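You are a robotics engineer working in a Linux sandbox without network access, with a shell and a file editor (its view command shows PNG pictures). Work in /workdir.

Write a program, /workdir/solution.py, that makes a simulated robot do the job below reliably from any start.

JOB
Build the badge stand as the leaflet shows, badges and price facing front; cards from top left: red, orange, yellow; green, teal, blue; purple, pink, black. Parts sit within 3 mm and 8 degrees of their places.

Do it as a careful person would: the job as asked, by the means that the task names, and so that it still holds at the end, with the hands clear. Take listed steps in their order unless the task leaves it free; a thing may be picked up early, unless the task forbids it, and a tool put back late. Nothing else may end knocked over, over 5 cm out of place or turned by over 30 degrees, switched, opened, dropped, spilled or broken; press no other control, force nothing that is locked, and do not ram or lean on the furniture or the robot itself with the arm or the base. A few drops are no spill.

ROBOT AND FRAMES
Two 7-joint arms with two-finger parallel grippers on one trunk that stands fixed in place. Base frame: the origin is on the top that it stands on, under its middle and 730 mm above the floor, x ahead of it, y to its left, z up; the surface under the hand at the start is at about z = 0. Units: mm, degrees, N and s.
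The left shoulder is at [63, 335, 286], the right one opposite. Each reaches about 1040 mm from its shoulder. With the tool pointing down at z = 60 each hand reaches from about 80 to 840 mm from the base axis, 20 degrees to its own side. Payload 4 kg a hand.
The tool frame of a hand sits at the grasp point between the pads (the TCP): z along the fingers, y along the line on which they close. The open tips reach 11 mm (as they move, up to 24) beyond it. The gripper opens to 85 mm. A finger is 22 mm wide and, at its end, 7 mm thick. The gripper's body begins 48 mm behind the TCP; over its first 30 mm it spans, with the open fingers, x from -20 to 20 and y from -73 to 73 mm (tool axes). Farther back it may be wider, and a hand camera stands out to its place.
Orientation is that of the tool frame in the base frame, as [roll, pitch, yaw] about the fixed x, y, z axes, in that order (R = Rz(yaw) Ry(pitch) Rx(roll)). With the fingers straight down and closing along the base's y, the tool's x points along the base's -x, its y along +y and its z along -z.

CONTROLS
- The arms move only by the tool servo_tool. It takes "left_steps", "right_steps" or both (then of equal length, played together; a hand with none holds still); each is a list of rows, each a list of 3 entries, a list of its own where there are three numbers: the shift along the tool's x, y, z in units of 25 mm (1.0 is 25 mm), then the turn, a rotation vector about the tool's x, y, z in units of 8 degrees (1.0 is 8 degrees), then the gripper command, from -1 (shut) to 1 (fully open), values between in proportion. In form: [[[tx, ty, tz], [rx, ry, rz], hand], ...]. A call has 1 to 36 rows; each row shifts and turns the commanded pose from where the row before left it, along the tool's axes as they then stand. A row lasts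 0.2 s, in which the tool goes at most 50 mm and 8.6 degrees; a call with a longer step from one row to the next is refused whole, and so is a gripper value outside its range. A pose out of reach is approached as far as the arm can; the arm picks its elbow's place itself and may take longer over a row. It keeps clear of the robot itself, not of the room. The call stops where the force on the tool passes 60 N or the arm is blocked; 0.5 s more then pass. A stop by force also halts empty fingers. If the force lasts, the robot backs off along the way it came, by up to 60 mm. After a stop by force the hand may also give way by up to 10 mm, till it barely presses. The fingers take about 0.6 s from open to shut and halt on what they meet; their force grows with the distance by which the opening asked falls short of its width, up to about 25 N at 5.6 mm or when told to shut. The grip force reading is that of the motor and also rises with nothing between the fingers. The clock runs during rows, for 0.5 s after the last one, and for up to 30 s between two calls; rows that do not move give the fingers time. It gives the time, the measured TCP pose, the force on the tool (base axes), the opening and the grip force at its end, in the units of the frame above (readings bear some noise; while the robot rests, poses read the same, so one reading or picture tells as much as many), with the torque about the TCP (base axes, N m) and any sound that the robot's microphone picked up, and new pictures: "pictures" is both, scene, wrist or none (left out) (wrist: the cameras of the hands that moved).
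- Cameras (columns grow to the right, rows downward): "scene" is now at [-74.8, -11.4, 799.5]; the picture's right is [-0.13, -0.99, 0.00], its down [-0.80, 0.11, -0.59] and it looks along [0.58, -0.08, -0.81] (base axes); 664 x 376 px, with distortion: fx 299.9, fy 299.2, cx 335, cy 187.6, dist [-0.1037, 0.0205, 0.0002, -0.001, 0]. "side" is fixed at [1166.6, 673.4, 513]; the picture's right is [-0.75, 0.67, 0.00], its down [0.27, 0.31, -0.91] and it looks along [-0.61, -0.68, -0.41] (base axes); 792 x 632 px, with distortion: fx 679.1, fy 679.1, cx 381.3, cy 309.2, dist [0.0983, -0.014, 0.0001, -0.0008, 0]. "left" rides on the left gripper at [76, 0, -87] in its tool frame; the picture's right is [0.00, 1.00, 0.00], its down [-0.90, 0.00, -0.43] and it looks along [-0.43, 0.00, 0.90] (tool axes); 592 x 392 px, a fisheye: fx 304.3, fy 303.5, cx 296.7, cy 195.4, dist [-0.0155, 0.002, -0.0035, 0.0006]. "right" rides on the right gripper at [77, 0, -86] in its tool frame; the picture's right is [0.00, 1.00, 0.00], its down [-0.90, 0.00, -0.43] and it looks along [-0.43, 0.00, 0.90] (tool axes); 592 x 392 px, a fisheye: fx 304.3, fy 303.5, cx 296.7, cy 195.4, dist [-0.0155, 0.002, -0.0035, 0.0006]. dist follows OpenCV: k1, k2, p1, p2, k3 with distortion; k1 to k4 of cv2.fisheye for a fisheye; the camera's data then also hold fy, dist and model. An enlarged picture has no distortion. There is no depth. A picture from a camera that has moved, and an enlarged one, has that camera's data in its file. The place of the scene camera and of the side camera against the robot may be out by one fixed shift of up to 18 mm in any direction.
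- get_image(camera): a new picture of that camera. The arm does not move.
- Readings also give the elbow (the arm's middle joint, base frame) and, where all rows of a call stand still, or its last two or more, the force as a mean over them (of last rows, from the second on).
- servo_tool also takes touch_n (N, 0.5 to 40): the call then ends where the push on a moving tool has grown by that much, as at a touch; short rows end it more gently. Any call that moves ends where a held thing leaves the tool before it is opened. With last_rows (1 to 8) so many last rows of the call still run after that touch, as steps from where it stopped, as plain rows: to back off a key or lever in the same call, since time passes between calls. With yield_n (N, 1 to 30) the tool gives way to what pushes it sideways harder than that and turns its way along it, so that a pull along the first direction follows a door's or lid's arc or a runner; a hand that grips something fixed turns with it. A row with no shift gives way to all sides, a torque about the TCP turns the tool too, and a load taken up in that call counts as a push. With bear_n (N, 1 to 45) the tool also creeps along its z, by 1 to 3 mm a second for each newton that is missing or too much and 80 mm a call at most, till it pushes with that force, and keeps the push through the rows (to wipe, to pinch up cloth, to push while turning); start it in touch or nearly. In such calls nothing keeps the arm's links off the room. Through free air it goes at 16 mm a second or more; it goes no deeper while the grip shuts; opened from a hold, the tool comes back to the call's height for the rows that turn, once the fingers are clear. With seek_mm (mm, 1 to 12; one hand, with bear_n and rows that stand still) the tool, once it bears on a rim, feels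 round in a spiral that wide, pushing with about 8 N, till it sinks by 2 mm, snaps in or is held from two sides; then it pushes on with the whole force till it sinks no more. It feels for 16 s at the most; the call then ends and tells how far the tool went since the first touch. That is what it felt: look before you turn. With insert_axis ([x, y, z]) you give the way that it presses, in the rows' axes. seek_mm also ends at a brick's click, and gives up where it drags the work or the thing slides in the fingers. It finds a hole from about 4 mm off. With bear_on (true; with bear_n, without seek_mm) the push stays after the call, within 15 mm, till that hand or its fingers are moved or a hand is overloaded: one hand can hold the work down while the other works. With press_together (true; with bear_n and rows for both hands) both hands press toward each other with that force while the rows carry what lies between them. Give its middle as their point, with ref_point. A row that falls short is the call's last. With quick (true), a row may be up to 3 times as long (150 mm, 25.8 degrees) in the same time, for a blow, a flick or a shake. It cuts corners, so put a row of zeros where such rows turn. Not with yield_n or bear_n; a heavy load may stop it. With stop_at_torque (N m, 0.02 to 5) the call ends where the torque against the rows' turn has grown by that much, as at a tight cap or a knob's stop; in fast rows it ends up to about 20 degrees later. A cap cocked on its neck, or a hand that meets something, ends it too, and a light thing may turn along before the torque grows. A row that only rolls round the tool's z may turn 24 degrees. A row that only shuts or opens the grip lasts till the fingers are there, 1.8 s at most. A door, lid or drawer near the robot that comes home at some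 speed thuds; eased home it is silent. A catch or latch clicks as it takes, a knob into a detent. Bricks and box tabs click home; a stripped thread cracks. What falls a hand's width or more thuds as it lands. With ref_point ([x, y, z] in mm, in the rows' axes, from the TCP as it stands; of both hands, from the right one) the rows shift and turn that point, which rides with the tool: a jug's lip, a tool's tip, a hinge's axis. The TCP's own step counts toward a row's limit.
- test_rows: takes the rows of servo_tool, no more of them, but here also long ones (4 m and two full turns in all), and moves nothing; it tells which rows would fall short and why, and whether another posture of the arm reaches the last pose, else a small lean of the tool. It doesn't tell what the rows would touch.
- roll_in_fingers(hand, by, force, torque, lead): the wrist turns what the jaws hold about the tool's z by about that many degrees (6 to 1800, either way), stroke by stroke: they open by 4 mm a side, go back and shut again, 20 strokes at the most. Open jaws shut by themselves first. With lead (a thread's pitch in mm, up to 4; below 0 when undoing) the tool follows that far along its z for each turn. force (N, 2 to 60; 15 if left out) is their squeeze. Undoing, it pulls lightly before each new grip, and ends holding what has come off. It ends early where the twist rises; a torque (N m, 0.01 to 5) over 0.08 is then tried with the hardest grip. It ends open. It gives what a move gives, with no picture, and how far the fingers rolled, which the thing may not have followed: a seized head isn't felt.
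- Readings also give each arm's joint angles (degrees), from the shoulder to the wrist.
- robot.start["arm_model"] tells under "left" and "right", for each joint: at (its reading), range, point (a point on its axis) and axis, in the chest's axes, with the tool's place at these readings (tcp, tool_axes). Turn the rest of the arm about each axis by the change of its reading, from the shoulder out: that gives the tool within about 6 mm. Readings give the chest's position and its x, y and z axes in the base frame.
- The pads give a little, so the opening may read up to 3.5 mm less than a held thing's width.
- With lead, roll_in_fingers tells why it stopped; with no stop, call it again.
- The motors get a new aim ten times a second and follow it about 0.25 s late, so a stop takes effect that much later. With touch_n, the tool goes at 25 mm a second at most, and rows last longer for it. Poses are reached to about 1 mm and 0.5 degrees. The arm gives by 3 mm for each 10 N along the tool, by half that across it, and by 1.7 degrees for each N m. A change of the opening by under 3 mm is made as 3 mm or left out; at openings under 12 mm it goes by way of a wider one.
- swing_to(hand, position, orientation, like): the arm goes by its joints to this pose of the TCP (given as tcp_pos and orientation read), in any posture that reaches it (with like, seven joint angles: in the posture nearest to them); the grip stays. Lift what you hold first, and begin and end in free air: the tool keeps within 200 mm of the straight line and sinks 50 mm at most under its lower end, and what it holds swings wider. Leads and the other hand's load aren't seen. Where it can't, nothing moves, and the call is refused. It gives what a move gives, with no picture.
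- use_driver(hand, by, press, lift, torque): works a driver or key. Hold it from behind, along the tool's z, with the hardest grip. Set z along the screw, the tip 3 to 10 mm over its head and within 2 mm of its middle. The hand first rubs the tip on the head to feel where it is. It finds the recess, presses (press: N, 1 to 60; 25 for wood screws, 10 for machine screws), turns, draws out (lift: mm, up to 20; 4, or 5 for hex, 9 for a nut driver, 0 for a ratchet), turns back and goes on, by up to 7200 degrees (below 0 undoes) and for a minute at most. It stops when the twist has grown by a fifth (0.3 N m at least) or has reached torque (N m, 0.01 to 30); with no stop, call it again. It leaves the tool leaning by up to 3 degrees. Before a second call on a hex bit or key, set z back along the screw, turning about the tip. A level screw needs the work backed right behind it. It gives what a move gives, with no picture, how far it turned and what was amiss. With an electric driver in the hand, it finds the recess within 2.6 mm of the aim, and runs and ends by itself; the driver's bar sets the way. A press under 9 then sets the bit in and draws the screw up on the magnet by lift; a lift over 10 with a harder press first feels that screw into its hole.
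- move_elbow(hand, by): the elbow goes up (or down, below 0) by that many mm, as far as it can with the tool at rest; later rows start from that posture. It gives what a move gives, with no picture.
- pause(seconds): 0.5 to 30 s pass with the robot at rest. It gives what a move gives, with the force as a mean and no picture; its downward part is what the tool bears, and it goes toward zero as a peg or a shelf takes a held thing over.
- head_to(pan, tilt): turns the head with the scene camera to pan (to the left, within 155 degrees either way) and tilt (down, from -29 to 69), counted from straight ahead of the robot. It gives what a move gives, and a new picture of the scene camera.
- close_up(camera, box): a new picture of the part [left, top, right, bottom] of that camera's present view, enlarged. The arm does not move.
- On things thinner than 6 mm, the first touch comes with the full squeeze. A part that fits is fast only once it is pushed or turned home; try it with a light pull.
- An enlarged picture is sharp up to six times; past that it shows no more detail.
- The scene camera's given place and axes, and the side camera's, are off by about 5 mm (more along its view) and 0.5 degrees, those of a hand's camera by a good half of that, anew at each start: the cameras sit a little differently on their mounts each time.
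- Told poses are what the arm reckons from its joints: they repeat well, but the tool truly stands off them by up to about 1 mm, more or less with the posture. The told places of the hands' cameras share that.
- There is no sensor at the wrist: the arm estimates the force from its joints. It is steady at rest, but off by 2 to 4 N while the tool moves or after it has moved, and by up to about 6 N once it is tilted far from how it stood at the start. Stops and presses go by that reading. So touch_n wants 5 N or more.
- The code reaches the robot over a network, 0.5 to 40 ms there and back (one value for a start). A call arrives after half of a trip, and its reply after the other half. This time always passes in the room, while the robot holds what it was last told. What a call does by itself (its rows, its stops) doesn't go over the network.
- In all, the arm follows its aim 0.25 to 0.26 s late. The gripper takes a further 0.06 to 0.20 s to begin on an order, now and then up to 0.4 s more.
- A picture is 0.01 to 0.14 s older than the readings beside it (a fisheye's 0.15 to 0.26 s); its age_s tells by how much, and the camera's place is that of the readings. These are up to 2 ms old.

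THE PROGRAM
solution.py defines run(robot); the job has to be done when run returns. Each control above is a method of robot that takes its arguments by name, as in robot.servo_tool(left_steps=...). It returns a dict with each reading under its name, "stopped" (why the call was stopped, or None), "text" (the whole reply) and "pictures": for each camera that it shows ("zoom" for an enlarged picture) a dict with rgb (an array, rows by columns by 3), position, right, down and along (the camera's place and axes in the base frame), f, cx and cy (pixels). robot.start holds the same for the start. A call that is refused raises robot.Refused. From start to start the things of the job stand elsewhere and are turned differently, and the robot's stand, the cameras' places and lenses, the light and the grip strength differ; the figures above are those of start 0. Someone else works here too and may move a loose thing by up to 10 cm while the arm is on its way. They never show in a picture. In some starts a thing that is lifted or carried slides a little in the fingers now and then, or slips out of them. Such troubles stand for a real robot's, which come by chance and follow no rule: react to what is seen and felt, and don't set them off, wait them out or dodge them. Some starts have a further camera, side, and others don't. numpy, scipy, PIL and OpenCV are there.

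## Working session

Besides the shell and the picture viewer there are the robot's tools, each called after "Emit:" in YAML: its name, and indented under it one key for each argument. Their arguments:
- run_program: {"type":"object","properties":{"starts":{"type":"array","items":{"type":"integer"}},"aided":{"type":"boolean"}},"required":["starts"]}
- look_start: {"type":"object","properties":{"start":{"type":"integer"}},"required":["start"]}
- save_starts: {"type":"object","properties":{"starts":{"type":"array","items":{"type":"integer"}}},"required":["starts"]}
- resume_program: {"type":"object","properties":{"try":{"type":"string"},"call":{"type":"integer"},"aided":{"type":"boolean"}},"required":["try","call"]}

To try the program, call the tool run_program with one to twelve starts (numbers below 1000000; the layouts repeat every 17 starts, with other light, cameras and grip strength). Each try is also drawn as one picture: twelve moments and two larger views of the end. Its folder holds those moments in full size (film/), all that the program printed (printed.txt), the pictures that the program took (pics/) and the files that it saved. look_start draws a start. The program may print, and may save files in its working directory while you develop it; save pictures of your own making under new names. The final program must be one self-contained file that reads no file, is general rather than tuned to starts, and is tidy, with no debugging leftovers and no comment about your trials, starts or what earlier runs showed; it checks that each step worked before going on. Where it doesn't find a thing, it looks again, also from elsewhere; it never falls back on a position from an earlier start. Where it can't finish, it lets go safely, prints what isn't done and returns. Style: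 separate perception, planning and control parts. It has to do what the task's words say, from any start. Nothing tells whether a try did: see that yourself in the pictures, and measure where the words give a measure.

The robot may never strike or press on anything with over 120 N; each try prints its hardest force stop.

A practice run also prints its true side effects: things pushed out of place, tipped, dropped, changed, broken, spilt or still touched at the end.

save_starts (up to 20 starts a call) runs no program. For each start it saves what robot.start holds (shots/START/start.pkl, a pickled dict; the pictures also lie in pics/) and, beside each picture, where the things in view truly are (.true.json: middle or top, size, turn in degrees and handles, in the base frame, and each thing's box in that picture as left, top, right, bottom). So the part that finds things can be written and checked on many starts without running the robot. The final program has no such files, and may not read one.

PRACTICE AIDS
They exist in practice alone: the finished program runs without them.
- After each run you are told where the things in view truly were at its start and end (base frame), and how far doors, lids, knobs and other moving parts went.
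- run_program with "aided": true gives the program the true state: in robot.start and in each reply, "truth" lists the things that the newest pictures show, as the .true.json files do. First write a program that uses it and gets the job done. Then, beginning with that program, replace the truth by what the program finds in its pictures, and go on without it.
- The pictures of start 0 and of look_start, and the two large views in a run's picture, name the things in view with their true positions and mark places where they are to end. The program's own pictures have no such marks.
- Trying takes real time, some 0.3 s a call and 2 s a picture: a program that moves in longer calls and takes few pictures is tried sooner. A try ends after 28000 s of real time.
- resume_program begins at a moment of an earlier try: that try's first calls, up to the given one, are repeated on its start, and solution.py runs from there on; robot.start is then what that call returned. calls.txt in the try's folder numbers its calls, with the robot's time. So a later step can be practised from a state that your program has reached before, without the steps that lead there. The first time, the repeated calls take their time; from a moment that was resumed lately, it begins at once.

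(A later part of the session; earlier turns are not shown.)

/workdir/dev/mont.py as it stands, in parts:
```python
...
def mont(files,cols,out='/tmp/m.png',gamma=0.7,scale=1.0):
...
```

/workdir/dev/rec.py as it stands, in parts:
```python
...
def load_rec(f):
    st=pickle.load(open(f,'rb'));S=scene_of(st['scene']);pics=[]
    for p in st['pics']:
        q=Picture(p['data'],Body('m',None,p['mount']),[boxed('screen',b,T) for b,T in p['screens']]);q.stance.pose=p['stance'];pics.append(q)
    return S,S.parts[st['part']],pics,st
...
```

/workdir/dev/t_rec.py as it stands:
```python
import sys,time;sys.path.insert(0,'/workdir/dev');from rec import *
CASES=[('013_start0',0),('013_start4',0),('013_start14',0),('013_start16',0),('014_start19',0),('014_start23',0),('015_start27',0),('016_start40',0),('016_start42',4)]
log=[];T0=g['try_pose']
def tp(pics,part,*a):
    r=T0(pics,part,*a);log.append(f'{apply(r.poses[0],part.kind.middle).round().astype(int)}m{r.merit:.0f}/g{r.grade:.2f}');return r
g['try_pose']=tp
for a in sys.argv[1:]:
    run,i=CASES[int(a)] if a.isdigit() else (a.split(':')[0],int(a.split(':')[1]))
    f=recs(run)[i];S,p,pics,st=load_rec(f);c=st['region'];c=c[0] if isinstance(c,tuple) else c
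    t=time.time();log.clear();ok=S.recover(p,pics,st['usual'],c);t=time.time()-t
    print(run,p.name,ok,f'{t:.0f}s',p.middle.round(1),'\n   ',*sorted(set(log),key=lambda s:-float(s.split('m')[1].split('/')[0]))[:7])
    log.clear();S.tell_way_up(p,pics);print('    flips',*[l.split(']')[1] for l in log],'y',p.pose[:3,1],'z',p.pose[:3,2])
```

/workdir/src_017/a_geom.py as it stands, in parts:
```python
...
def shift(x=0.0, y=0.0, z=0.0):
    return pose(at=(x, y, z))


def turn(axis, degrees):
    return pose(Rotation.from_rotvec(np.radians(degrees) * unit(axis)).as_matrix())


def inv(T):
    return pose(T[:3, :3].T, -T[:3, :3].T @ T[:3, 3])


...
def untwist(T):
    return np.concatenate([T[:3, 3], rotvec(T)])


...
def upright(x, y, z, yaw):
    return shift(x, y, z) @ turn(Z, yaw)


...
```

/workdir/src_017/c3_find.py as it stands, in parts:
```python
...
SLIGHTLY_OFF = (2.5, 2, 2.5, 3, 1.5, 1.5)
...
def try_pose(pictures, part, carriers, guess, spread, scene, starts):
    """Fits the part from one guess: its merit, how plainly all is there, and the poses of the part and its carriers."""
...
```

```bash
cd /workdir && python3 - <<'E'
import sys;sys.path.insert(0,'/workdir/dev');from rec import *
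ims=[]
for f,idx in (('017_start48/rec663',(0,2,4,5)),('017_start51/rec701',(0,1,2,5)),('017_start55/rec376',(0,2,3,5))):
    S,p,pics,st=load_rec(f'/workdir/runs/{f}.pkl');ims+=[np.clip(pics[i].rgb[...,::-1],0,255).astype(np.uint8) for i in idx]
mont(ims,4,scale=.7)
E
cat src/c_fit.py
```

```text
class Picture:
    """One picture with its camera; `pose` has the camera's right, down and along as axes."""

    def __init__(self, data, mount=None, screens=()):
        self.rgb = cv2.GaussianBlur(np.asarray(data["rgb"], np.float32), (0, 0), 0.8)
        self.size = vec(*self.rgb.shape[1::-1])
        axes = Rotation.from_matrix(np.array([data[k] for k in ("right", "down", "along")], float).T)
        self.stance = Body("stance", None, pose(axes.as_matrix(), data["position"]))
        self.mount = mount or Body("mount", None, np.eye(4))
        self.focal = vec(data["f"], data.get("fy") or data["f"])
        self.centre = vec(data["cx"], data["cy"])
        self.lens = data.get("model")
        self.dist = data.get("dist")
        self.screens = list(screens)

    @property
    def pose(self):
        return self.stance.pose @ self.mount.pose

    def project(self, points):
        p = apply(inv(self.pose), points)
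        xy, depth = p[..., :2], p[..., 2:]
        if self.lens == "fisheye":
            r = np.maximum(np.linalg.norm(xy, axis=-1, keepdims=True), 1e-9)
            angle = np.arctan2(r, depth)
            xy = xy / r * angle * np.polyval([*self.dist[::-1], 1], np.minimum(angle, 1.3) ** 2)
        else:
            xy = xy / np.maximum(depth, 1e-3)
            if self.lens:
                r2 = np.minimum((xy ** 2).sum(-1, keepdims=True), 3.0)
                xy = xy * (1 + self.dist[0] * r2 + self.dist[1] * r2 ** 2)
        return xy * self.focal + self.centre - 0.5

    def holds(self, uv, margin=3.0):
        inside = ((uv > margin) & (uv < self.size - 1 - margin)).all(-1)
        if self.lens == "fisheye":
            inside &= np.linalg.norm((uv - self.centre) / self.focal, axis=-1) < 1.0
        return inside

    def sample(self, uv, image=None):
        flat = uv.reshape(-1, uv.shape[-2], 2).astype(np.float32)
        image = self.rgb if image is None else image
        out = cv2.remap(image, flat, None, cv2.INTER_LINEAR, borderMode=cv2.BORDER_REPLICATE)
        return out.reshape(*uv.shape[:-1], *image.shape[2:])


def hidden(points, eye, body, grow):
    """Which of the points the body hides from the eye."""
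    back = inv(body.pose)
    start = apply(back, points)[:, None]
    ray = apply(back, eye) - start
    ray[np.abs(ray) < 1e-6] = 1e-6
    centres, halves = body.shape.solids
    t1, t2 = (centres - halves - grow - start) / ray, (centres + halves + grow - start) / ray
    enter, leave = np.minimum(t1, t2).max(-1), np.maximum(t1, t2).min(-1)
    return ((enter < leave) & (leave > 0) & (leave < 1)).any(1)


def may_hide(other, body, eye):
    """A quick test of whether the other body comes near the lines of sight to this one."""
    (middle, radius), (other_middle, other_radius) = body.shape.ball, other.shape.ball
    sight, toward = apply(body.pose, middle) - eye, apply(other.pose, other_middle) - eye
    return np.linalg.norm(toward - np.clip(toward @ sight / (sight @ sight), 0, 1) * sight) < radius + other_radius + 2


class Probes:
    """The pieces of one body's edges that one picture shows."""

    def __init__(self, picture, body, others):
        self.picture, self.body = picture, body
        eye = picture.pose[:3, 3]
        local_eye = apply(inv(body.pose), eye)
        rows = body.shape.probes(local_eye)
        mid = (rows[:, 0:3] + rows[:, 3:6]) / 2
        distance = np.linalg.norm(local_eye - mid, axis=1)
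        facing = (rows[:, 6:12].reshape(-1, 2, 3) * unit(local_eye - mid)[:, None]).sum(-1)
        breadth = facing * rows[:, 15:17] * (picture.focal[0] / distance)[:, None]
        sliver = (facing.min(1) > 0) & (breadth.min(1) < 3.5)
        a, b, mid = (apply(body.pose, p) for p in (rows[:, 0:3], rows[:, 3:6], mid))
        ua, ub = picture.project(a), picture.project(b)
        keep = (facing.max(1) > 0.05) & ~sliver & picture.holds(ua) & picture.holds(ub)
        keep &= np.linalg.norm(ub - ua, axis=1) > 0.25 * np.linalg.norm(b - a, axis=1) * picture.focal[0] / distance
        for other in list(others) + picture.screens:
            if keep.any() and may_hide(other, body, eye) and not (other is body and isinstance(body.shape, Rod)):
                ends = hidden(np.vstack([a[keep], b[keep]]), eye, other, -0.2 if other is body else 0.6)
                keep[keep] = ~ends.reshape(2, -1).any(0)
        self.keep, self.mid, self.ends = keep, mid[keep], (ua[keep], ub[keep])
        self.uv = picture.project(self.mid)
        self.normal = unit(ub - ua)[keep][:, ::-1] * vec(-1, 1)
        self.per_mm = picture.focal[0] / distance[keep]
        self.noise = np.hypot(0.6, 0.1 * self.per_mm)
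        self.run = unit(rows[keep, 3:6] - rows[keep, 0:3])
        self.match = np.zeros(keep.sum())
        self.slope = np.stack([((picture.project(self.mid + 0.1 * axis) - self.uv) * self.normal).sum(1) / 0.1
                               for axis in (X, Y, Z)], 1)
        self.dark = np.sign(((rows[keep, 12:15] @ body.pose[:3, :3].T) * self.slope).sum(1))

    def __len__(self):
        return len(self.mid)

    def jacobian(self, frame):
        """Pixels across the edge for each mm and degree that the points move in `frame`."""
        R = frame[:3, :3]
        return np.hstack([self.slope @ R, np.radians(np.cross(self.mid - frame[:3, 3], self.slope)) @ R])

    def steps(self, reach, count):
        """The strongest steps in colour across each probe: their offsets in pixels and strengths (0 to 1)."""
        offsets = np.arange(-math.ceil(reach.max()) - 2, math.ceil(reach.max()) + 3)
        along = np.linspace(0, 1, 7)[None, :, None, None]
        a, b = (e[:, None, None] for e in self.ends)
        uv = a + along * (b - a) + offsets[:, None] * self.normal[:, None, None]
        colour = self.picture.sample(uv).mean(1)
        change = (colour[:, 2:] - colour[:, :-2]) / (colour[:, 1:-1].mean(-1, keepdims=True) + 25)
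        plain = np.sqrt((change ** 2).mean(-1))
        signed = np.maximum(-self.dark[:, None] * change.mean(-1), 0)
        force = np.where(self.dark[:, None] == 0, plain, signed)
        before, here, after = force[:, :-2], force[:, 1:-1], force[:, 2:]
        peak = (here > before) & (here >= after) & (np.abs(offsets[2:-2]) <= reach[:, None])
        where = offsets[2:-2] + 0.5 * (after - before) / np.maximum(2 * here - before - after, 1e-9)
        strength = peak * here ** 2 / (here ** 2 + 0.05 ** 2) * (here > 0.02)
        best = np.argsort(-strength * np.exp(-(offsets[2:-2] / reach[:, None]) ** 2), axis=1)[:, :count]
        return np.take_along_axis(where * peak, best, 1), np.take_along_axis(strength, best, 1)


class Fit:
    """Moves bodies and cameras until the bodies' edges lie on the edges in the pictures.

    `free` maps each frame that may move (a body, a picture's stance, a camera's mount) to how
    unsure it is: six spreads along and about its own axes, or a covariance.  Bodies that are
    not free pin the pictures down; `others` only hide things.
    """

    def __init__(self, pictures, bodies, free, others=(), starts=24):
        self.pictures, self.bodies = pictures, list(bodies)
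        self.others = self.bodies + [b for b in others if b not in self.bodies]
        self.slots = {frame: slice(6 * i, 6 * i + 6) for i, frame in enumerate(free)}
        self.prior = np.zeros((6 * len(free), 6 * len(free)))
        for frame, spread in free.items():
            spread = np.asarray(spread, float)
            self.prior[self.slots[frame], self.slots[frame]] = spread if spread.ndim == 2 else np.diag(spread ** 2)
        self.prior += 1e-8 * np.eye(len(self.prior))
        self.origin = {frame: frame.pose.copy() for frame in free}
        self.sets = []
        for share, count in ((1.0, starts), (0.2, 4), (0.0, 1)):
            self.gather()
            if self.sets:
                self.improve(share, count)

    def gather(self):
        self.sets = [p for picture in self.pictures for body in self.bodies
                     if len(p := Probes(picture, body, self.others))]

    def improve(self, share, starts):
        rows = [self.rows(p) for p in self.sets]
        J = np.vstack(rows)
        doubt = [share * np.sqrt(((r @ self.prior) * r).sum(1)) for r in rows]
        found = [p.steps(np.minimum(2.5 * d + 4, 70), 8 if share else 3) for p, d in zip(self.sets, doubt)]
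        where, strength = (np.vstack(part) for part in zip(*found))
        noise = np.concatenate([p.noise for p in self.sets])
        doubt = np.concatenate(doubt)
        moved = np.concatenate([untwist(inv(self.origin[f]) @ f.pose) for f in self.slots])
        pull = np.linalg.inv(self.prior)
        guesses = np.random.default_rng(0).normal(size=(starts, len(pull))) @ np.linalg.cholesky(self.prior).T
        guesses *= 0.8 * share
        guesses[0] = 0
        best = None
        for step in guesses:
            for heat in (0.5, 0.35, 0.25, 0.17, 0.11, 0.07, 0.04, 0.02, 0, 0, 0):
                width = np.hypot(noise, heat * doubt)
                vote = strength * np.exp(-0.5 * ((where - (J @ step)[:, None]) / (1.3 * width[:, None])) ** 2)
                total = vote.sum(1)
                aim = (vote * where).sum(1) / (total + 1e-9)
                weight = total / (total + 0.3) / width ** 2 / 3
                normal = J.T @ (J * weight[:, None]) + pull
                step = np.linalg.solve(normal, J.T @ (weight * aim) - pull @ moved)
            score = vote.max(1).sum() - 0.5 * (step + moved) @ pull @ (step + moved)
            if best is None or score > best[0]:
                best = score, step, vote.max(1)
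        _, step, match = best
        for frame, slot in self.slots.items():
            frame.pose = frame.pose @ twist(step[slot])
        for probes, part in zip(self.sets, np.split(match, np.cumsum([len(p) for p in self.sets]))):
            probes.match = part

    def rows(self, probes):
        J = np.zeros((len(probes), len(self.prior)))
        picture = probes.picture
        for frame, at, sign in ((probes.body, probes.body.pose, 1), (picture.stance, picture.stance.pose, -1),
                                (picture.mount, picture.pose, -1)):
            if frame in self.slots:
                J[:, self.slots[frame]] = sign * probes.jacobian(at)
        return J

    def shown(self, body):
        return sum(len(p) for p in self.sets if p.body is body)

    def support(self, body, axis=None):
        """The share of the body's edges that the pictures bear out, or of those across one of its axes."""
        found, expected = 1.0, 2.0
        for p in self.sets:
            if p.body is body:
                weight = np.ones(len(p)) if axis is None else np.abs(p.run @ axis) < 0.7
                found, expected = found + weight @ p.match, expected + weight.sum()
        return found / expected

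    def grade(self, body):
        """How plainly the body is there, by the worst of its outline, its ends, and its top and foot."""
        if self.shown(body) < 10:
            return 0.0
        return min(self.support(body), self.support(body, X) + 0.2, self.support(body, Z) + 0.2)

    def merit(self, body):
        """The body's edges that the pictures bear out, set against those that they do not."""
        return sum((p.match - 0.4).sum() for p in self.sets if p.body is body)


def forecast(view, bodies, others, stance_doubt, spots):
    """What a picture that is not taken yet would tell about the bodies' poses, from their edges near the spots."""
    rows = []
    for i, body in enumerate(bodies):
        probes = Probes(view, body, [*bodies, *others])
        J = np.zeros((len(probes), 6 * len(bodies) + 6))
        J[:, 6 * i:6 * i + 6], J[:, -6:] = probes.jacobian(body.pose), -probes.jacobian(view.pose) * stance_doubt
        near = (np.linalg.norm(probes.mid[:, None] - spots, axis=-1) < 80).any(1)
        rows.append((J / np.maximum(probes.noise, 0.3 * probes.per_mm)[:, None])[near] / math.sqrt(3))
    A, B = np.hsplit(np.vstack(rows), [-6])
    return A.T @ A - A.T @ B @ np.linalg.solve(B.T @ B + np.eye(6), B.T @ A)
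```

View /tmp/m.png

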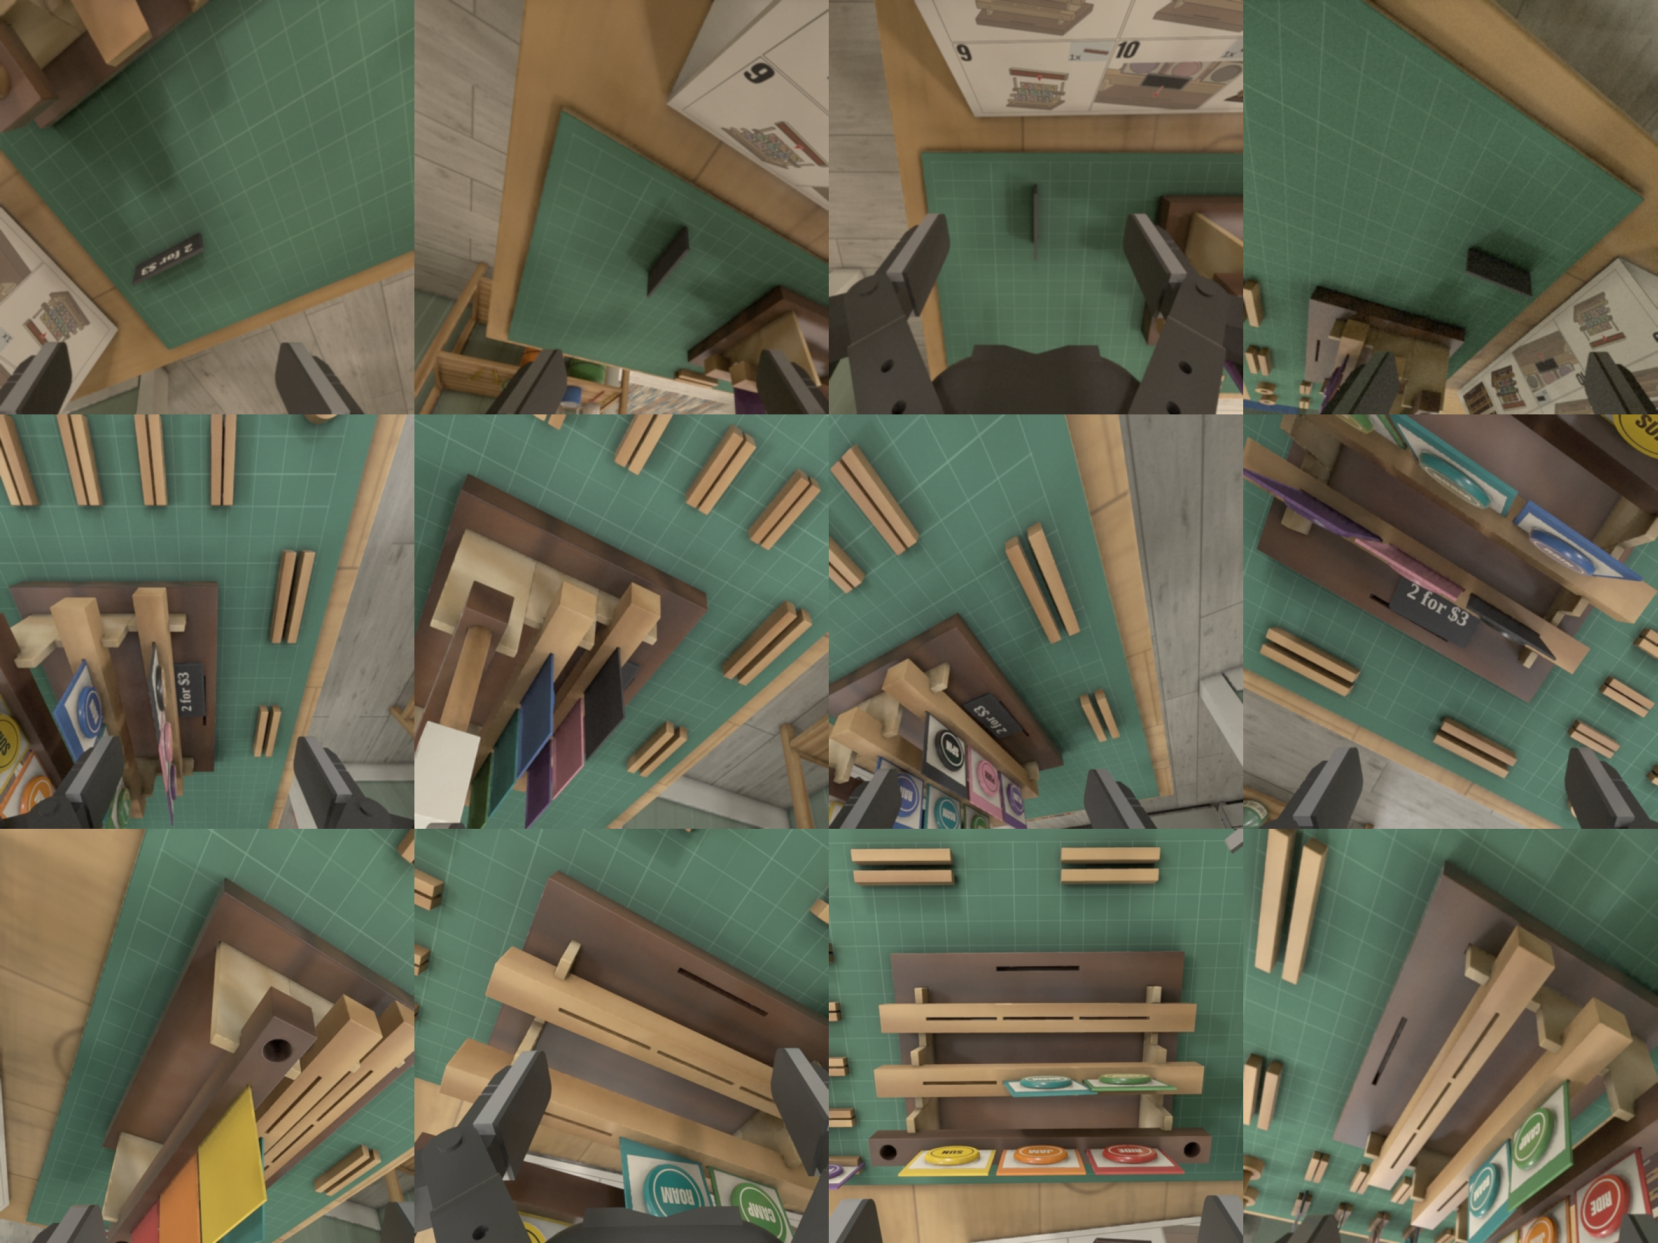

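```bash
cd /workdir && cat src/c2b_cloud.py && cat > /tmp/t2.py <<'E'
import sys,time;sys.path.insert(0,'/workdir/dev');from rec import *
m=shift(0,0,-16)
for f,T in (('017_start54/rec777',upright(645,21,41,90)@turn(Y,-8)@m),('017_start54/rec902',upright(645,17,40,90)@turn(Y,-8)@m),('017_start48/rec663',upright(452,-240,25,180)@m),('017_start48/rec663',upright(452,-240,25,0)@m),('017_start51/rec701',upright(629,31,31,92)@turn(X,-90)@m),('017_start51/rec717',upright(629,31,31,92)@turn(X,-90)@m)):
    S,p,pics,st=load_rec(f'/workdir/runs/{f}.pkl')
    r=try_pose(pics,p,(),T,SLIGHTLY_OFF,S,12);print(f,'true',round(r.merit),round(r.grade,2),r.shown,untwist(inv(T)@r.poses[0]))
    for u in st['usual'][2:3]:
        r=try_pose(pics,p,(),u,SLIGHTLY_OFF,S,12);print('   seat',round(r.merit),round(r.grade,2),r.shown,untwist(inv(T)@r.poses[0]))
E
python3 /tmp/t2.py; python3 dev/t_rec.py 017_start48:3 017_start51:4
```

```text
class EdgeCloud:
    """The cells of a region where several pictures agree on an edge, to search it for a shape that lies anyhow."""

    CELL = 2.5

    def __init__(self, pictures, low, high, known):
        self.low = low
        axes = [np.arange(a, b, self.CELL, dtype=np.float32) for a, b in zip(low, high)]
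        grid = np.stack(np.meshgrid(*axes, indexing="ij"), -1)
        fields = [self.new_edges(picture, known) for picture in pictures]
        busy = sum(np.abs(self.look_up(picture, field, grid)) for picture, field in zip(pictures, fields)) > 1.9
        self.points = grid[busy].astype(float)
        self.runs, self.strengths = self.agreement(pictures, fields)
        self.cells = np.zeros((*busy.shape, 3), np.float32)
        self.cells[busy] = self.runs * self.strengths[:, None] ** (1 / 8)
        self.cells = np.pad(self.cells, ((0, 1), (0, 1), (0, 1), (0, 0)))

    @staticmethod
    def new_edges(picture, known):
        """The edges that no known thing accounts for: their strength, with twice their normal's angle as the phase."""
        plain = [kind.shape for kind in (BASE, CHEEK, RAIL, DRILLED)]
        field = Survey.edge_field(picture, [body for body in known if body.shape not in plain])
        uu, uv, vv, new = np.moveaxis(field, -1, 0).copy()
        for body in known:
            cv2.polylines(new, np.stack(Probes(picture, body, known).ends, 1).round().astype(np.int32), False, 0, 4)
        steepness = (uu + vv) / (1.001 - uu - vv) + 1e-6
        crest = (steepness / ndimage.maximum_filter(steepness, 5)) ** 0.25
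        return np.pad(new * crest * (uu - vv + 2j * uv), ((0, 1), (0, 1)))

    @staticmethod
    def look_up(picture, field, points):
        u, v = np.moveaxis(np.clip(picture.project(points).round(), -1, picture.size).astype(int), -1, 0)
        return field[v, u]

    def agreement(self, pictures, fields):
        """For each point the direction of the edge that most pictures see there, and how surely they do."""
        normals, weights = [], []
        for picture, field in zip(pictures, fields):
            edge, uv = self.look_up(picture, field, self.points), picture.project(self.points)
            across = np.stack([np.cos(np.angle(edge) / 2), np.sin(np.angle(edge) / 2)], 1)
            normals.append(unit(np.stack([((picture.project(self.points + axis) - uv) * across).sum(1)
                                          for axis in (X, Y, Z)], 1)))
            weights.append(np.abs(edge))
        runs, votes = np.zeros_like(self.points), np.zeros(len(self.points))
        for a, b in itertools.combinations(normals, 2):
            run = unit(np.cross(a, b))
            vote = sum(w * np.exp(-((n * run).sum(1) / 0.15) ** 2) for n, w in zip(normals, weights))
            runs[vote > votes], votes = run[vote > votes], np.maximum(vote, votes)
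        return runs, np.clip((votes - 1.5) / 3, 0, 1)

    def lines(self, count):
        """The plainest straight edges, as pairs of end points; each is grown from the strongest cell that is left."""
        points, runs, weights = (a[self.strengths > 0.2] for a in (self.points, self.runs, self.strengths))
        lines = []
        while len(lines) < 5 * count and weights.any():
            near = np.arange(len(points)) == weights.argmax()
            middle, run = points[near][0], runs[near][0]
            for reach in (12, 30, 70, 300):
                along = (points - middle) @ run
                aside = np.linalg.norm(points - middle - np.outer(along, run), axis=1)
                inside = (aside < 3.6) & (np.abs(runs @ run) > 0.95) & (np.abs(along) < reach) & (weights > 0)
                stops = np.sort([-1e3, 0, 1e3, *along[inside]])
                breaks = np.flatnonzero(np.diff(stops) > 12)
                start, end = stops[breaks[stops[breaks] < 0][-1] + 1], stops[breaks[stops[breaks] >= 0][0]]
                if end - start < min(reach, 16):
                    break
                near |= inside & (along >= start) & (along <= end)
                middle = np.average(points[near], 0, weights[near])
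                run = np.linalg.svd((points[near] - middle) * weights[near, None], full_matrices=False)[2][0]
            along = (points - middle) @ run
            along = np.clip(along, along[near].min(), along[near].max())
            lines.append((weights[near].sum(), middle + along.min() * run, middle + along.max() * run))
            aside = np.linalg.norm(points - middle - np.outer(along, run), axis=1)
            weights[near | (aside < 7) & (np.abs(runs @ run) > 0.9)] = 0
        return [line[1:] for line in sorted(lines, key=lambda line: -line[0])[:count]]

    def scores(self, poses, points, runs):
        """How well edges through these points, both the level and the upright ones, show at each pose."""
        R = poses[:, :3, :3].transpose(0, 2, 1).astype(np.float32)
        cells = np.rint((points.astype(np.float32) @ R + (poses[:, None, :3, 3] - self.low)) / self.CELL).astype(int)
        i, j, k = np.moveaxis(np.clip(cells, -1, np.array(self.cells.shape[:3]) - 1), -1, 0)
        shown = (self.cells[i, j, k] * (runs.astype(np.float32) @ R)).sum(-1) ** 8
        ways = [np.abs(runs @ axis) > 0.7 for axis in (X, Z)]
        return np.prod([shown[:, way].mean(1) + 0.1 for way in ways if way.any()], 0)

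    def candidates(self, shape):
        """Poses, likeliest first: each of the shape's long edges is laid on each line, slid along it and rolled."""
        samples = [(point, unit(b - a)) for a, b in shape.outline
                   for point in np.linspace(a, b, 2 + int(np.linalg.norm(b - a) / 14))]
        points, runs = (np.array(column) for column in zip(*samples))
        found = []
        for line, edge, way in itertools.product(self.lines(60), shape.outline, (1, -1)):
            seen, length = (np.linalg.norm(b - a) for a, b in (line, edge))
            if 0.3 * length < seen < length + 25:
                back, play = inv(spanning(*edge[::way])), abs(length - seen) / 2 + 3
                count = int(1.6 * np.linalg.norm(apply(back, points)[:, 1:], axis=1).max())
                rolls = np.tile(np.eye(4), (count, 1, 1))
                rolls[:, :3, :3] = Rotation.from_rotvec(np.outer(np.arange(count) * math.tau / count, X)).as_matrix()
                slides = np.array([shift(x) for x in np.arange(-play, play + 1, 3)])
                poses = (spanning(*line) @ slides[:, None] @ rolls @ back).reshape(-1, 4, 4)
                scores = self.scores(poses, points, runs)
                found.append((scores.max(), poses[scores.argmax()]))
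        given = []
        for _, T in sorted(found, key=lambda candidate: -candidate[0]):
            here = apply(T, points)
            if all(np.linalg.norm(here[:, None] - there, axis=-1).min(1).mean() > 3 for there in given):
                given.append(here)
                yield T


017_start54/rec777 true 70 0.71 147 [-0.12 -0.46 -0.09  0.36 -0.21 -0.2 ]
   seat 44 0.55 132 [-4.19 -0.48 -5.55  2.09  6.55 -0.64]
017_start54/rec902 true 13 0.86 26 [-0.03 -0.33  0.45  0.3  -0.04  0.02]
   seat 10 0.76 26 [-4.96 -0.27 -3.98  0.28  8.19  0.15]
017_start48/rec663 true 111 0.71 268 [ 0.66  0.75 -1.52  0.52 -0.2   0.13]
   seat 3 0.35 20 [-143.59 -255.11   11.8     1.38   -1.71  -90.18]
017_start48/rec663 true 54 0.7 268 [-0.75 -0.11 -1.42 -0.15  0.18  0.12]
   seat 3 0.35 20 [143.59 255.11  11.8    1.7    1.37  89.8 ]
017_start51/rec701 true 73 0.77 88 [-0.39  0.33  0.37  0.42  0.28 -0.25]
   seat -11 0.43 125 [-14.11  11.32   1.96  91.1    1.     0.09]
017_start51/rec717 true 0 0.0 0 [0. 0. 0. 0. 0. 0.]
   seat 0 0.0 0 [-16.34  11.1    0.61  90.01   1.47  -1.46]
017_start48 price slate True 19s [ 364.9 -217.4    4.8] 
    [ 365 -217    5]m98/g0.58 [ 451 -241   24]m81/g0.70 [ 451 -241   21]m76/g0.68 [ 366 -290    4]m74/g0.50 [ 451 -240   24]m72/g0.67 [ 367 -290    5]m72/g0.49 [ 451 -241   22]m66/g0.66
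    flips m111/g0.59 m7/g0.58 m115/g0.58 m13/g0.59 y [-0.12 -0.    0.99] z [0.99 0.01 0.12]
017_start51 price slate False 15s [648.3  67.4  96.6] 
    [669 172   9]m56/g0.42 [778 113   0]m41/g0.40 [766  59  23]m38/g0.33 [766 -24  22]m38/g0.37 [766 -23  20]m30/g0.37 [612 213  10]m20/g0.37 [765  16  19]m20/g0.39
    flips m-17/g0.34 m2/g0.38 m-10/g0.37 m1/g0.36 y [-1. -0.  0.] z [ 0.   -0.01  1.  ]
```

```bash
cd /workdir && cat src/c2_search.py; sed -n 1,115p src/a_geom.py | grep -E "^def |^[A-Z]" ; grep -E "^    def |^[A-Z]" src/d_kin.py
```

```text
class Survey:
    """Wide pictures laid onto level planes, to search a whole region for a shape."""

    CELL = 2.0

    def __init__(self, pictures, low, high, known=()):
        self.pictures = pictures
        xs, ys = (np.arange(a, b, self.CELL) for a, b in zip(low, high))
        self.grid = np.stack([*np.meshgrid(xs, ys, indexing="ij"), np.zeros((len(xs), len(ys)))], -1)
        self.padded = [cv2.getOptimalDFTSize(n + 80) for n in self.grid.shape[:2]]
        self.fields = [self.edge_field(p, known) for p in pictures]
        self.levels = {}

    @staticmethod
    def edge_field(picture, known):
        """For each pixel the edge's direction and strength as a tensor, and whether nothing known is there."""
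        level = picture.rgb.mean(-1, keepdims=True) + 25
        dv, du = (2 * g / level for g in np.gradient(picture.rgb, axis=(0, 1)))
        tensor = np.stack([(du * du).mean(-1), (du * dv).mean(-1), (dv * dv).mean(-1)], -1)
        tensor = cv2.GaussianBlur(tensor, (0, 0), 1.0)
        tensor /= tensor[..., :1] + tensor[..., 2:] + 0.07 ** 2
        open_view = np.ones(level.shape[:2], np.uint8)
        for body in [*picture.screens, *known]:
            for corners in body.corners().reshape(-1, 8, 3):
                points = (corners[:, None] + corners[None]).reshape(-1, 3) / 2
                if apply(inv(picture.pose), points)[:, 2].min() > 15:
                    cv2.fillConvexPoly(open_view, cv2.convexHull(picture.project(points).astype(np.int32)), 0)
        return np.dstack([tensor, cv2.erode(open_view, np.ones((5, 5)))]).astype(np.float32)

    def mat(self, base):
        """The mat: the rectangle round what has the tint of the ground beside the base."""
        outside = (np.abs(apply(inv(base.pose), self.grid)[..., :2]) - vec(*BASE_SIZE[:2]) / 2).max(-1)
        votes = np.zeros(outside.shape)
        for picture, field in zip(self.pictures, self.fields):
            uv = picture.project(self.grid + MAT_TOP * Z)
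            seen = picture.holds(uv) & (picture.sample(uv, field)[..., 3] > 0.5)
            colour = picture.sample(uv) + 3
            tint = np.log(colour[..., 1] / colour[..., 0])
            beside = seen & (outside > 15) & (outside < 45)
            if beside.sum() > 500:
                votes += seen * np.where(np.abs(tint - np.percentile(tint[beside], 65)) < 0.22, 1, -0.7)
        labels, _ = ndimage.label(ndimage.binary_opening(votes > 0, iterations=3) | (outside < 15))
        cells = np.argwhere(labels == labels[np.unravel_index(outside.argmin(), outside.shape)])
        middle, size, yaw = cv2.minAreaRect(self.grid[tuple(cells.T)][:, :2].astype(np.float32))
        return Body("mat", block(vec(*size, 0) / -2, vec(*size, 2 * MAT_TOP) / 2), upright(*middle, 0, yaw))

    def over(self, body):
        """Which cells lie over a body that is a single block."""
        return (np.abs(apply(inv(body.pose), self.grid)[..., :2]) <= body.shape.corners[:, :2].max(0)).all(-1)

    def level(self, z):
        """Spectra of the evidence for level edges (by direction) and for upright ones at that height."""
        if z not in self.levels:
            lying = standing = count = 0
            for picture, field in zip(self.pictures, self.fields):
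                uv = picture.project(self.grid + z * Z)
                uu, uv_, vv, seen = np.moveaxis(picture.sample(uv, field), -1, 0)
                seen = seen * picture.holds(uv)
                a, b = np.gradient(uv[..., 0]), np.gradient(uv[..., 1])
                xx, xy, yy = (uu * a[i] * a[j] + uv_ * (a[i] * b[j] + b[i] * a[j]) + vv * b[i] * b[j]
                              for i, j in ((0, 0), (0, 1), (1, 1)))
                edge = seen * (uu + vv) * (xx - yy + 2j * xy) / (xx + yy + 1e-9)
                away = (self.grid - picture.pose[:3, 3]) @ np.array([1, 1j, 0])
                lying = lying + edge
                standing = standing - (edge * np.conj(away) ** 2).real / (np.abs(away) ** 2 + 30 ** 2)
                count = count + seen
            self.levels[z] = [scipy.fft.fft2((m / (count + 0.5)).astype(np.complex64), self.padded)
                              for m in (lying, standing)]
        return self.levels[z]

    def scores(self, rows, T):
        """How well the pictures show these probes at pose T, for each shift of T over the grid."""
        mid = apply(T, (rows[:, 0:3] + rows[:, 3:6]) / 2)
        run = (rows[:, 3:6] - rows[:, 0:3]) @ T[:3, :3].T
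        weight = np.linalg.norm(run, axis=1)
        rise = np.abs(unit(run)[:, 2])
        standing = rise > 0.95
        upward = (rows[:, 6:12].reshape(-1, 2, 3) @ T[2, :3]).max(1) > 0.3
        heights = np.where(rise > 0.3, np.round(mid[:, 2] / 12) * 12, np.round(mid[:, 2]))
        value = np.where(standing, 1, -np.conj(unit(run[:, :2]) @ np.array([1, 1j])) ** 2) * weight
        used = np.where(standing, mid[:, 2] > T[2, 3] + 14, upward) & (mid[:, 2] < 130)
        cells = np.round(-mid[:, :2] / self.CELL).astype(int) % self.padded
        total = 0
        for which, z in set(zip(standing[used].astype(int), heights[used])):
            group = used & (standing == which) & (heights == z)
            kernel = np.zeros(self.padded, np.complex64)
            np.add.at(kernel, tuple(cells[group].T), value[group])
            total = total + scipy.fft.fft2(kernel) * self.level(z)[which]
        return scipy.fft.ifft2(total).real[:self.grid.shape[0], :self.grid.shape[1]] / weight[used].sum()

    def candidates(self, kind, rest, yaws, count, area=True):
        """The likeliest poses of a thing that lies as `rest` says, turned by one of the yaws."""
        best, best_yaw = np.full(self.grid.shape[:2], -np.inf), np.zeros(self.grid.shape[:2])
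        for yaw in yaws:
            score = self.scores(kind.landmarks, turn(Z, yaw) @ rest)
            best_yaw[score > best] = yaw
            best = np.maximum(best, score)
        peaks = np.argwhere((best == ndimage.maximum_filter(best, 11)) & area)
        peaks = peaks[np.argsort(-best[tuple(peaks.T)])[:count]]
        return [upright(*self.grid[i, j], best_yaw[i, j]) @ rest for i, j in peaks]


X, Y, Z = np.eye(3)
HANDS = ("left", "right")
def vec(*values):
def unit(v):
def pose(rot=None, at=(0, 0, 0)):
def shift(x=0.0, y=0.0, z=0.0):
def turn(axis, degrees):
def inv(T):
def apply(T, points):
def rotvec(R):
def twist(step):
def untwist(T):
def gap(A, B):
def blend(A, B, s):
def raised(T, by):
def at_height(T, z):
def upright(x, y, z, yaw):
def yaw_of(T):
def tilt_of(T):
def levelled(T):
def spanning(a, b):
def tool_down(heading, lean=0.0):
LIFT = 22.0
OPEN_AIR = 310.0
HIGH_HOVER = 12.0
LOW_HOVER = 4.0
FIRM_DOUBT = (0.8, 0.4, 0.8, 0.3, 0.6, 0.3)
HOLD_DOUBT = (2.0, 0.5, 2.0, 0.4, 2.0, 0.4)
STANDING_DOUBT = (1.5, 1.5, 0.8, 1.5, 0.1, 1.0)
LYING_DOUBT = (2.0, 2.0, 0.8, 0.3, 0.3, 0.6)
SLID_DOUBT = (3.0, 0.6, 3.0, 0.5, 5.0, 0.5)
JAW_ROOM = (7.5, 5.5, 4.0)
SEATED_MM = 2.5
SEATED_DEGREES = 6.0
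    def __init__(self, start, hand):
    def wrist(self, T):
    def slack(self, T):
    def elbow(self, T):
    def eased(self, T, slack=15.0):
    def posture(self, T):
    def ease(self, T):
    def reaches(self, T, slack=8.0, ease=17.0):
    def line(self, A, B):
    def rows(self, start, waypoints, pace):
```

```bash
cd /workdir && grep -B12 -A8 "finds no way" runs/017_start55/trace.txt | cut -c1-200 | head -40; grep -A12 "RESCUE" runs/017_start52/trace.txt | cut -c1-200 | head -14
```

```text
[149 t=362]    likeliest 5 (510, np.float64(0.93), array([605.76,  15.29,  55.76])) 510/0.93 253/0.70 309/0.69 279/0.75
[149 t=362]   wayup True y [-0.96 -0.    0.27] z [0.27 0.   0.96]
[149 t=362]  FOUND plain rail [605.76  15.29  55.76] x [-0.  1. -0.] z [0.27 0.   0.96] TRUE plain rail [606.0, 15.0, 56.0] yaw -90.0 tilt 16 z [42.0, 69.0]
[149 t=362]  pick right [ 574.57 -155.73    9.6 ] tool [ 0.    0.   28.28] lean 2 w 22.0 open 37.0
[150 t=366]   ELBOW left [  8.  16.  24.  84.  -7.  81. -74.] [ -9.  16.   0.  83.   0.  81. -81.]
[150 t=366]   call left stop: out of reach pos [480.6 399.9 330.1] F [ 0.3 -1.1  0. ] w 84.7
[155 t=376]   fit36 plain  s=0.80/195 x=0.89 z=0.79 m=78 d=[ 0.08 -0.43 -0.1  -0.19 -0.01  0.14] st=[ 0.16  0.27 -0.28]
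[160 t=381]   fit37 plain  s=0.79/145 x=0.91 z=0.78 m=57 d=[-0.04  0.66 -0.13 -0.21  0.05  0.01] st=[ 0.1   0.23 -0.15]
[162 t=386]   held w 22.0 f 44.0 J [ 21.  46.   5.  85.  -7.  48. -12.]
[162 t=386]   NOREACH right 1
[166 t=398]   SWING right [ -9.  16.   0.  84.  -0.  81. -80.] [ -9.  16.   0.  84.  -0.  80. -81.]
[166 t=398]   NOREACH right 1
[166 t=398] TROUBLE in install Trouble the right arm finds no way
[166 t=398] TROUBLE in fill Trouble the right arm finds no way
[166 t=398]  SETDOWN
[168 t=406]   call right stop: stopped in row 6 (right hand): the force on the tool changed pos [ 579.4 -270.1   38.2] F [ 0.8 -1.   0.5] w 22.0
[172 t=416] SEAT middle rail
[172 t=416]  pick right [ 579.62 -270.      9.85] tool [ 0.    0.   28.28] lean 0 w 22.0 open 37.0
[177 t=428]   fit38 plain  s=0.87/314 x=0.86 z=0.87 m=148 d=[-0.01 -0.08 -0.37 -0.55  0.03  0.05] st=[-0.11  0.68 -0.03]
[182 t=433]   fit39 plain  s=0.85/239 x=0.87 z=0.84 m=107 d=[-0.05  0.19 -0.05 -0.38  0.03  0.05] st=[-0.17  0.38  0.03]
[184 t=439]   held w 22.0 f 44.1 J [ -3.  46. -17.  89.  17.  47. -20.]
[189 t=445]   fit40 plain  s=0.82/210 x=0.72 z=0.83 m=88 d=[ 0.57  0.18 -0.49  0.09 -0.03 -0.1 ] | cheek s=0.62/51 x=0.63 z=0.59 m=11 | cheek s=0.72/107 x=0.73 z=0.67 m=35 st=[ 0.75  0.43 -0.01] st=[-
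[582 t=1260]  RESCUE
[582 t=1260]  pick left [573.75 156.85  15.01] tool [-16.62   0.    41.62] lean 38 w 12 open 27.0
[588 t=1280]   fit169 dowel s=0.83/64 x=0.86 z=0.73 m=29 d=[-0.06 -0.57  0.38  0.06 -0.03 -0.01] st=[-0.55  0.12  0.05]
[592 t=1286]   held w 11.6 f 27.2 J [  2.  75.  -4.  33. -19. 102. -38.]
[592 t=1286]   NOREACH left 1
[592 t=1286]   NOREACH left 1
[592 t=1286]   NOREACH left 1
[592 t=1286]   NOREACH left 1
[592 t=1286]   NOREACH left 1
[592 t=1286]  SETDOWN
[594 t=1301]   call left stop: stopped in row 5 (left hand): the force on the tool changed  pos [580.4 179.9  37.2] F [-0.7 -1.1  0.7] w 11.6
[597 t=1305] TROUBLE in rescue Mislaid the dowel could not be passed on
[597 t=1305]  LOOKING for dowel [547.66 157.15  17.89] lost597
--
```

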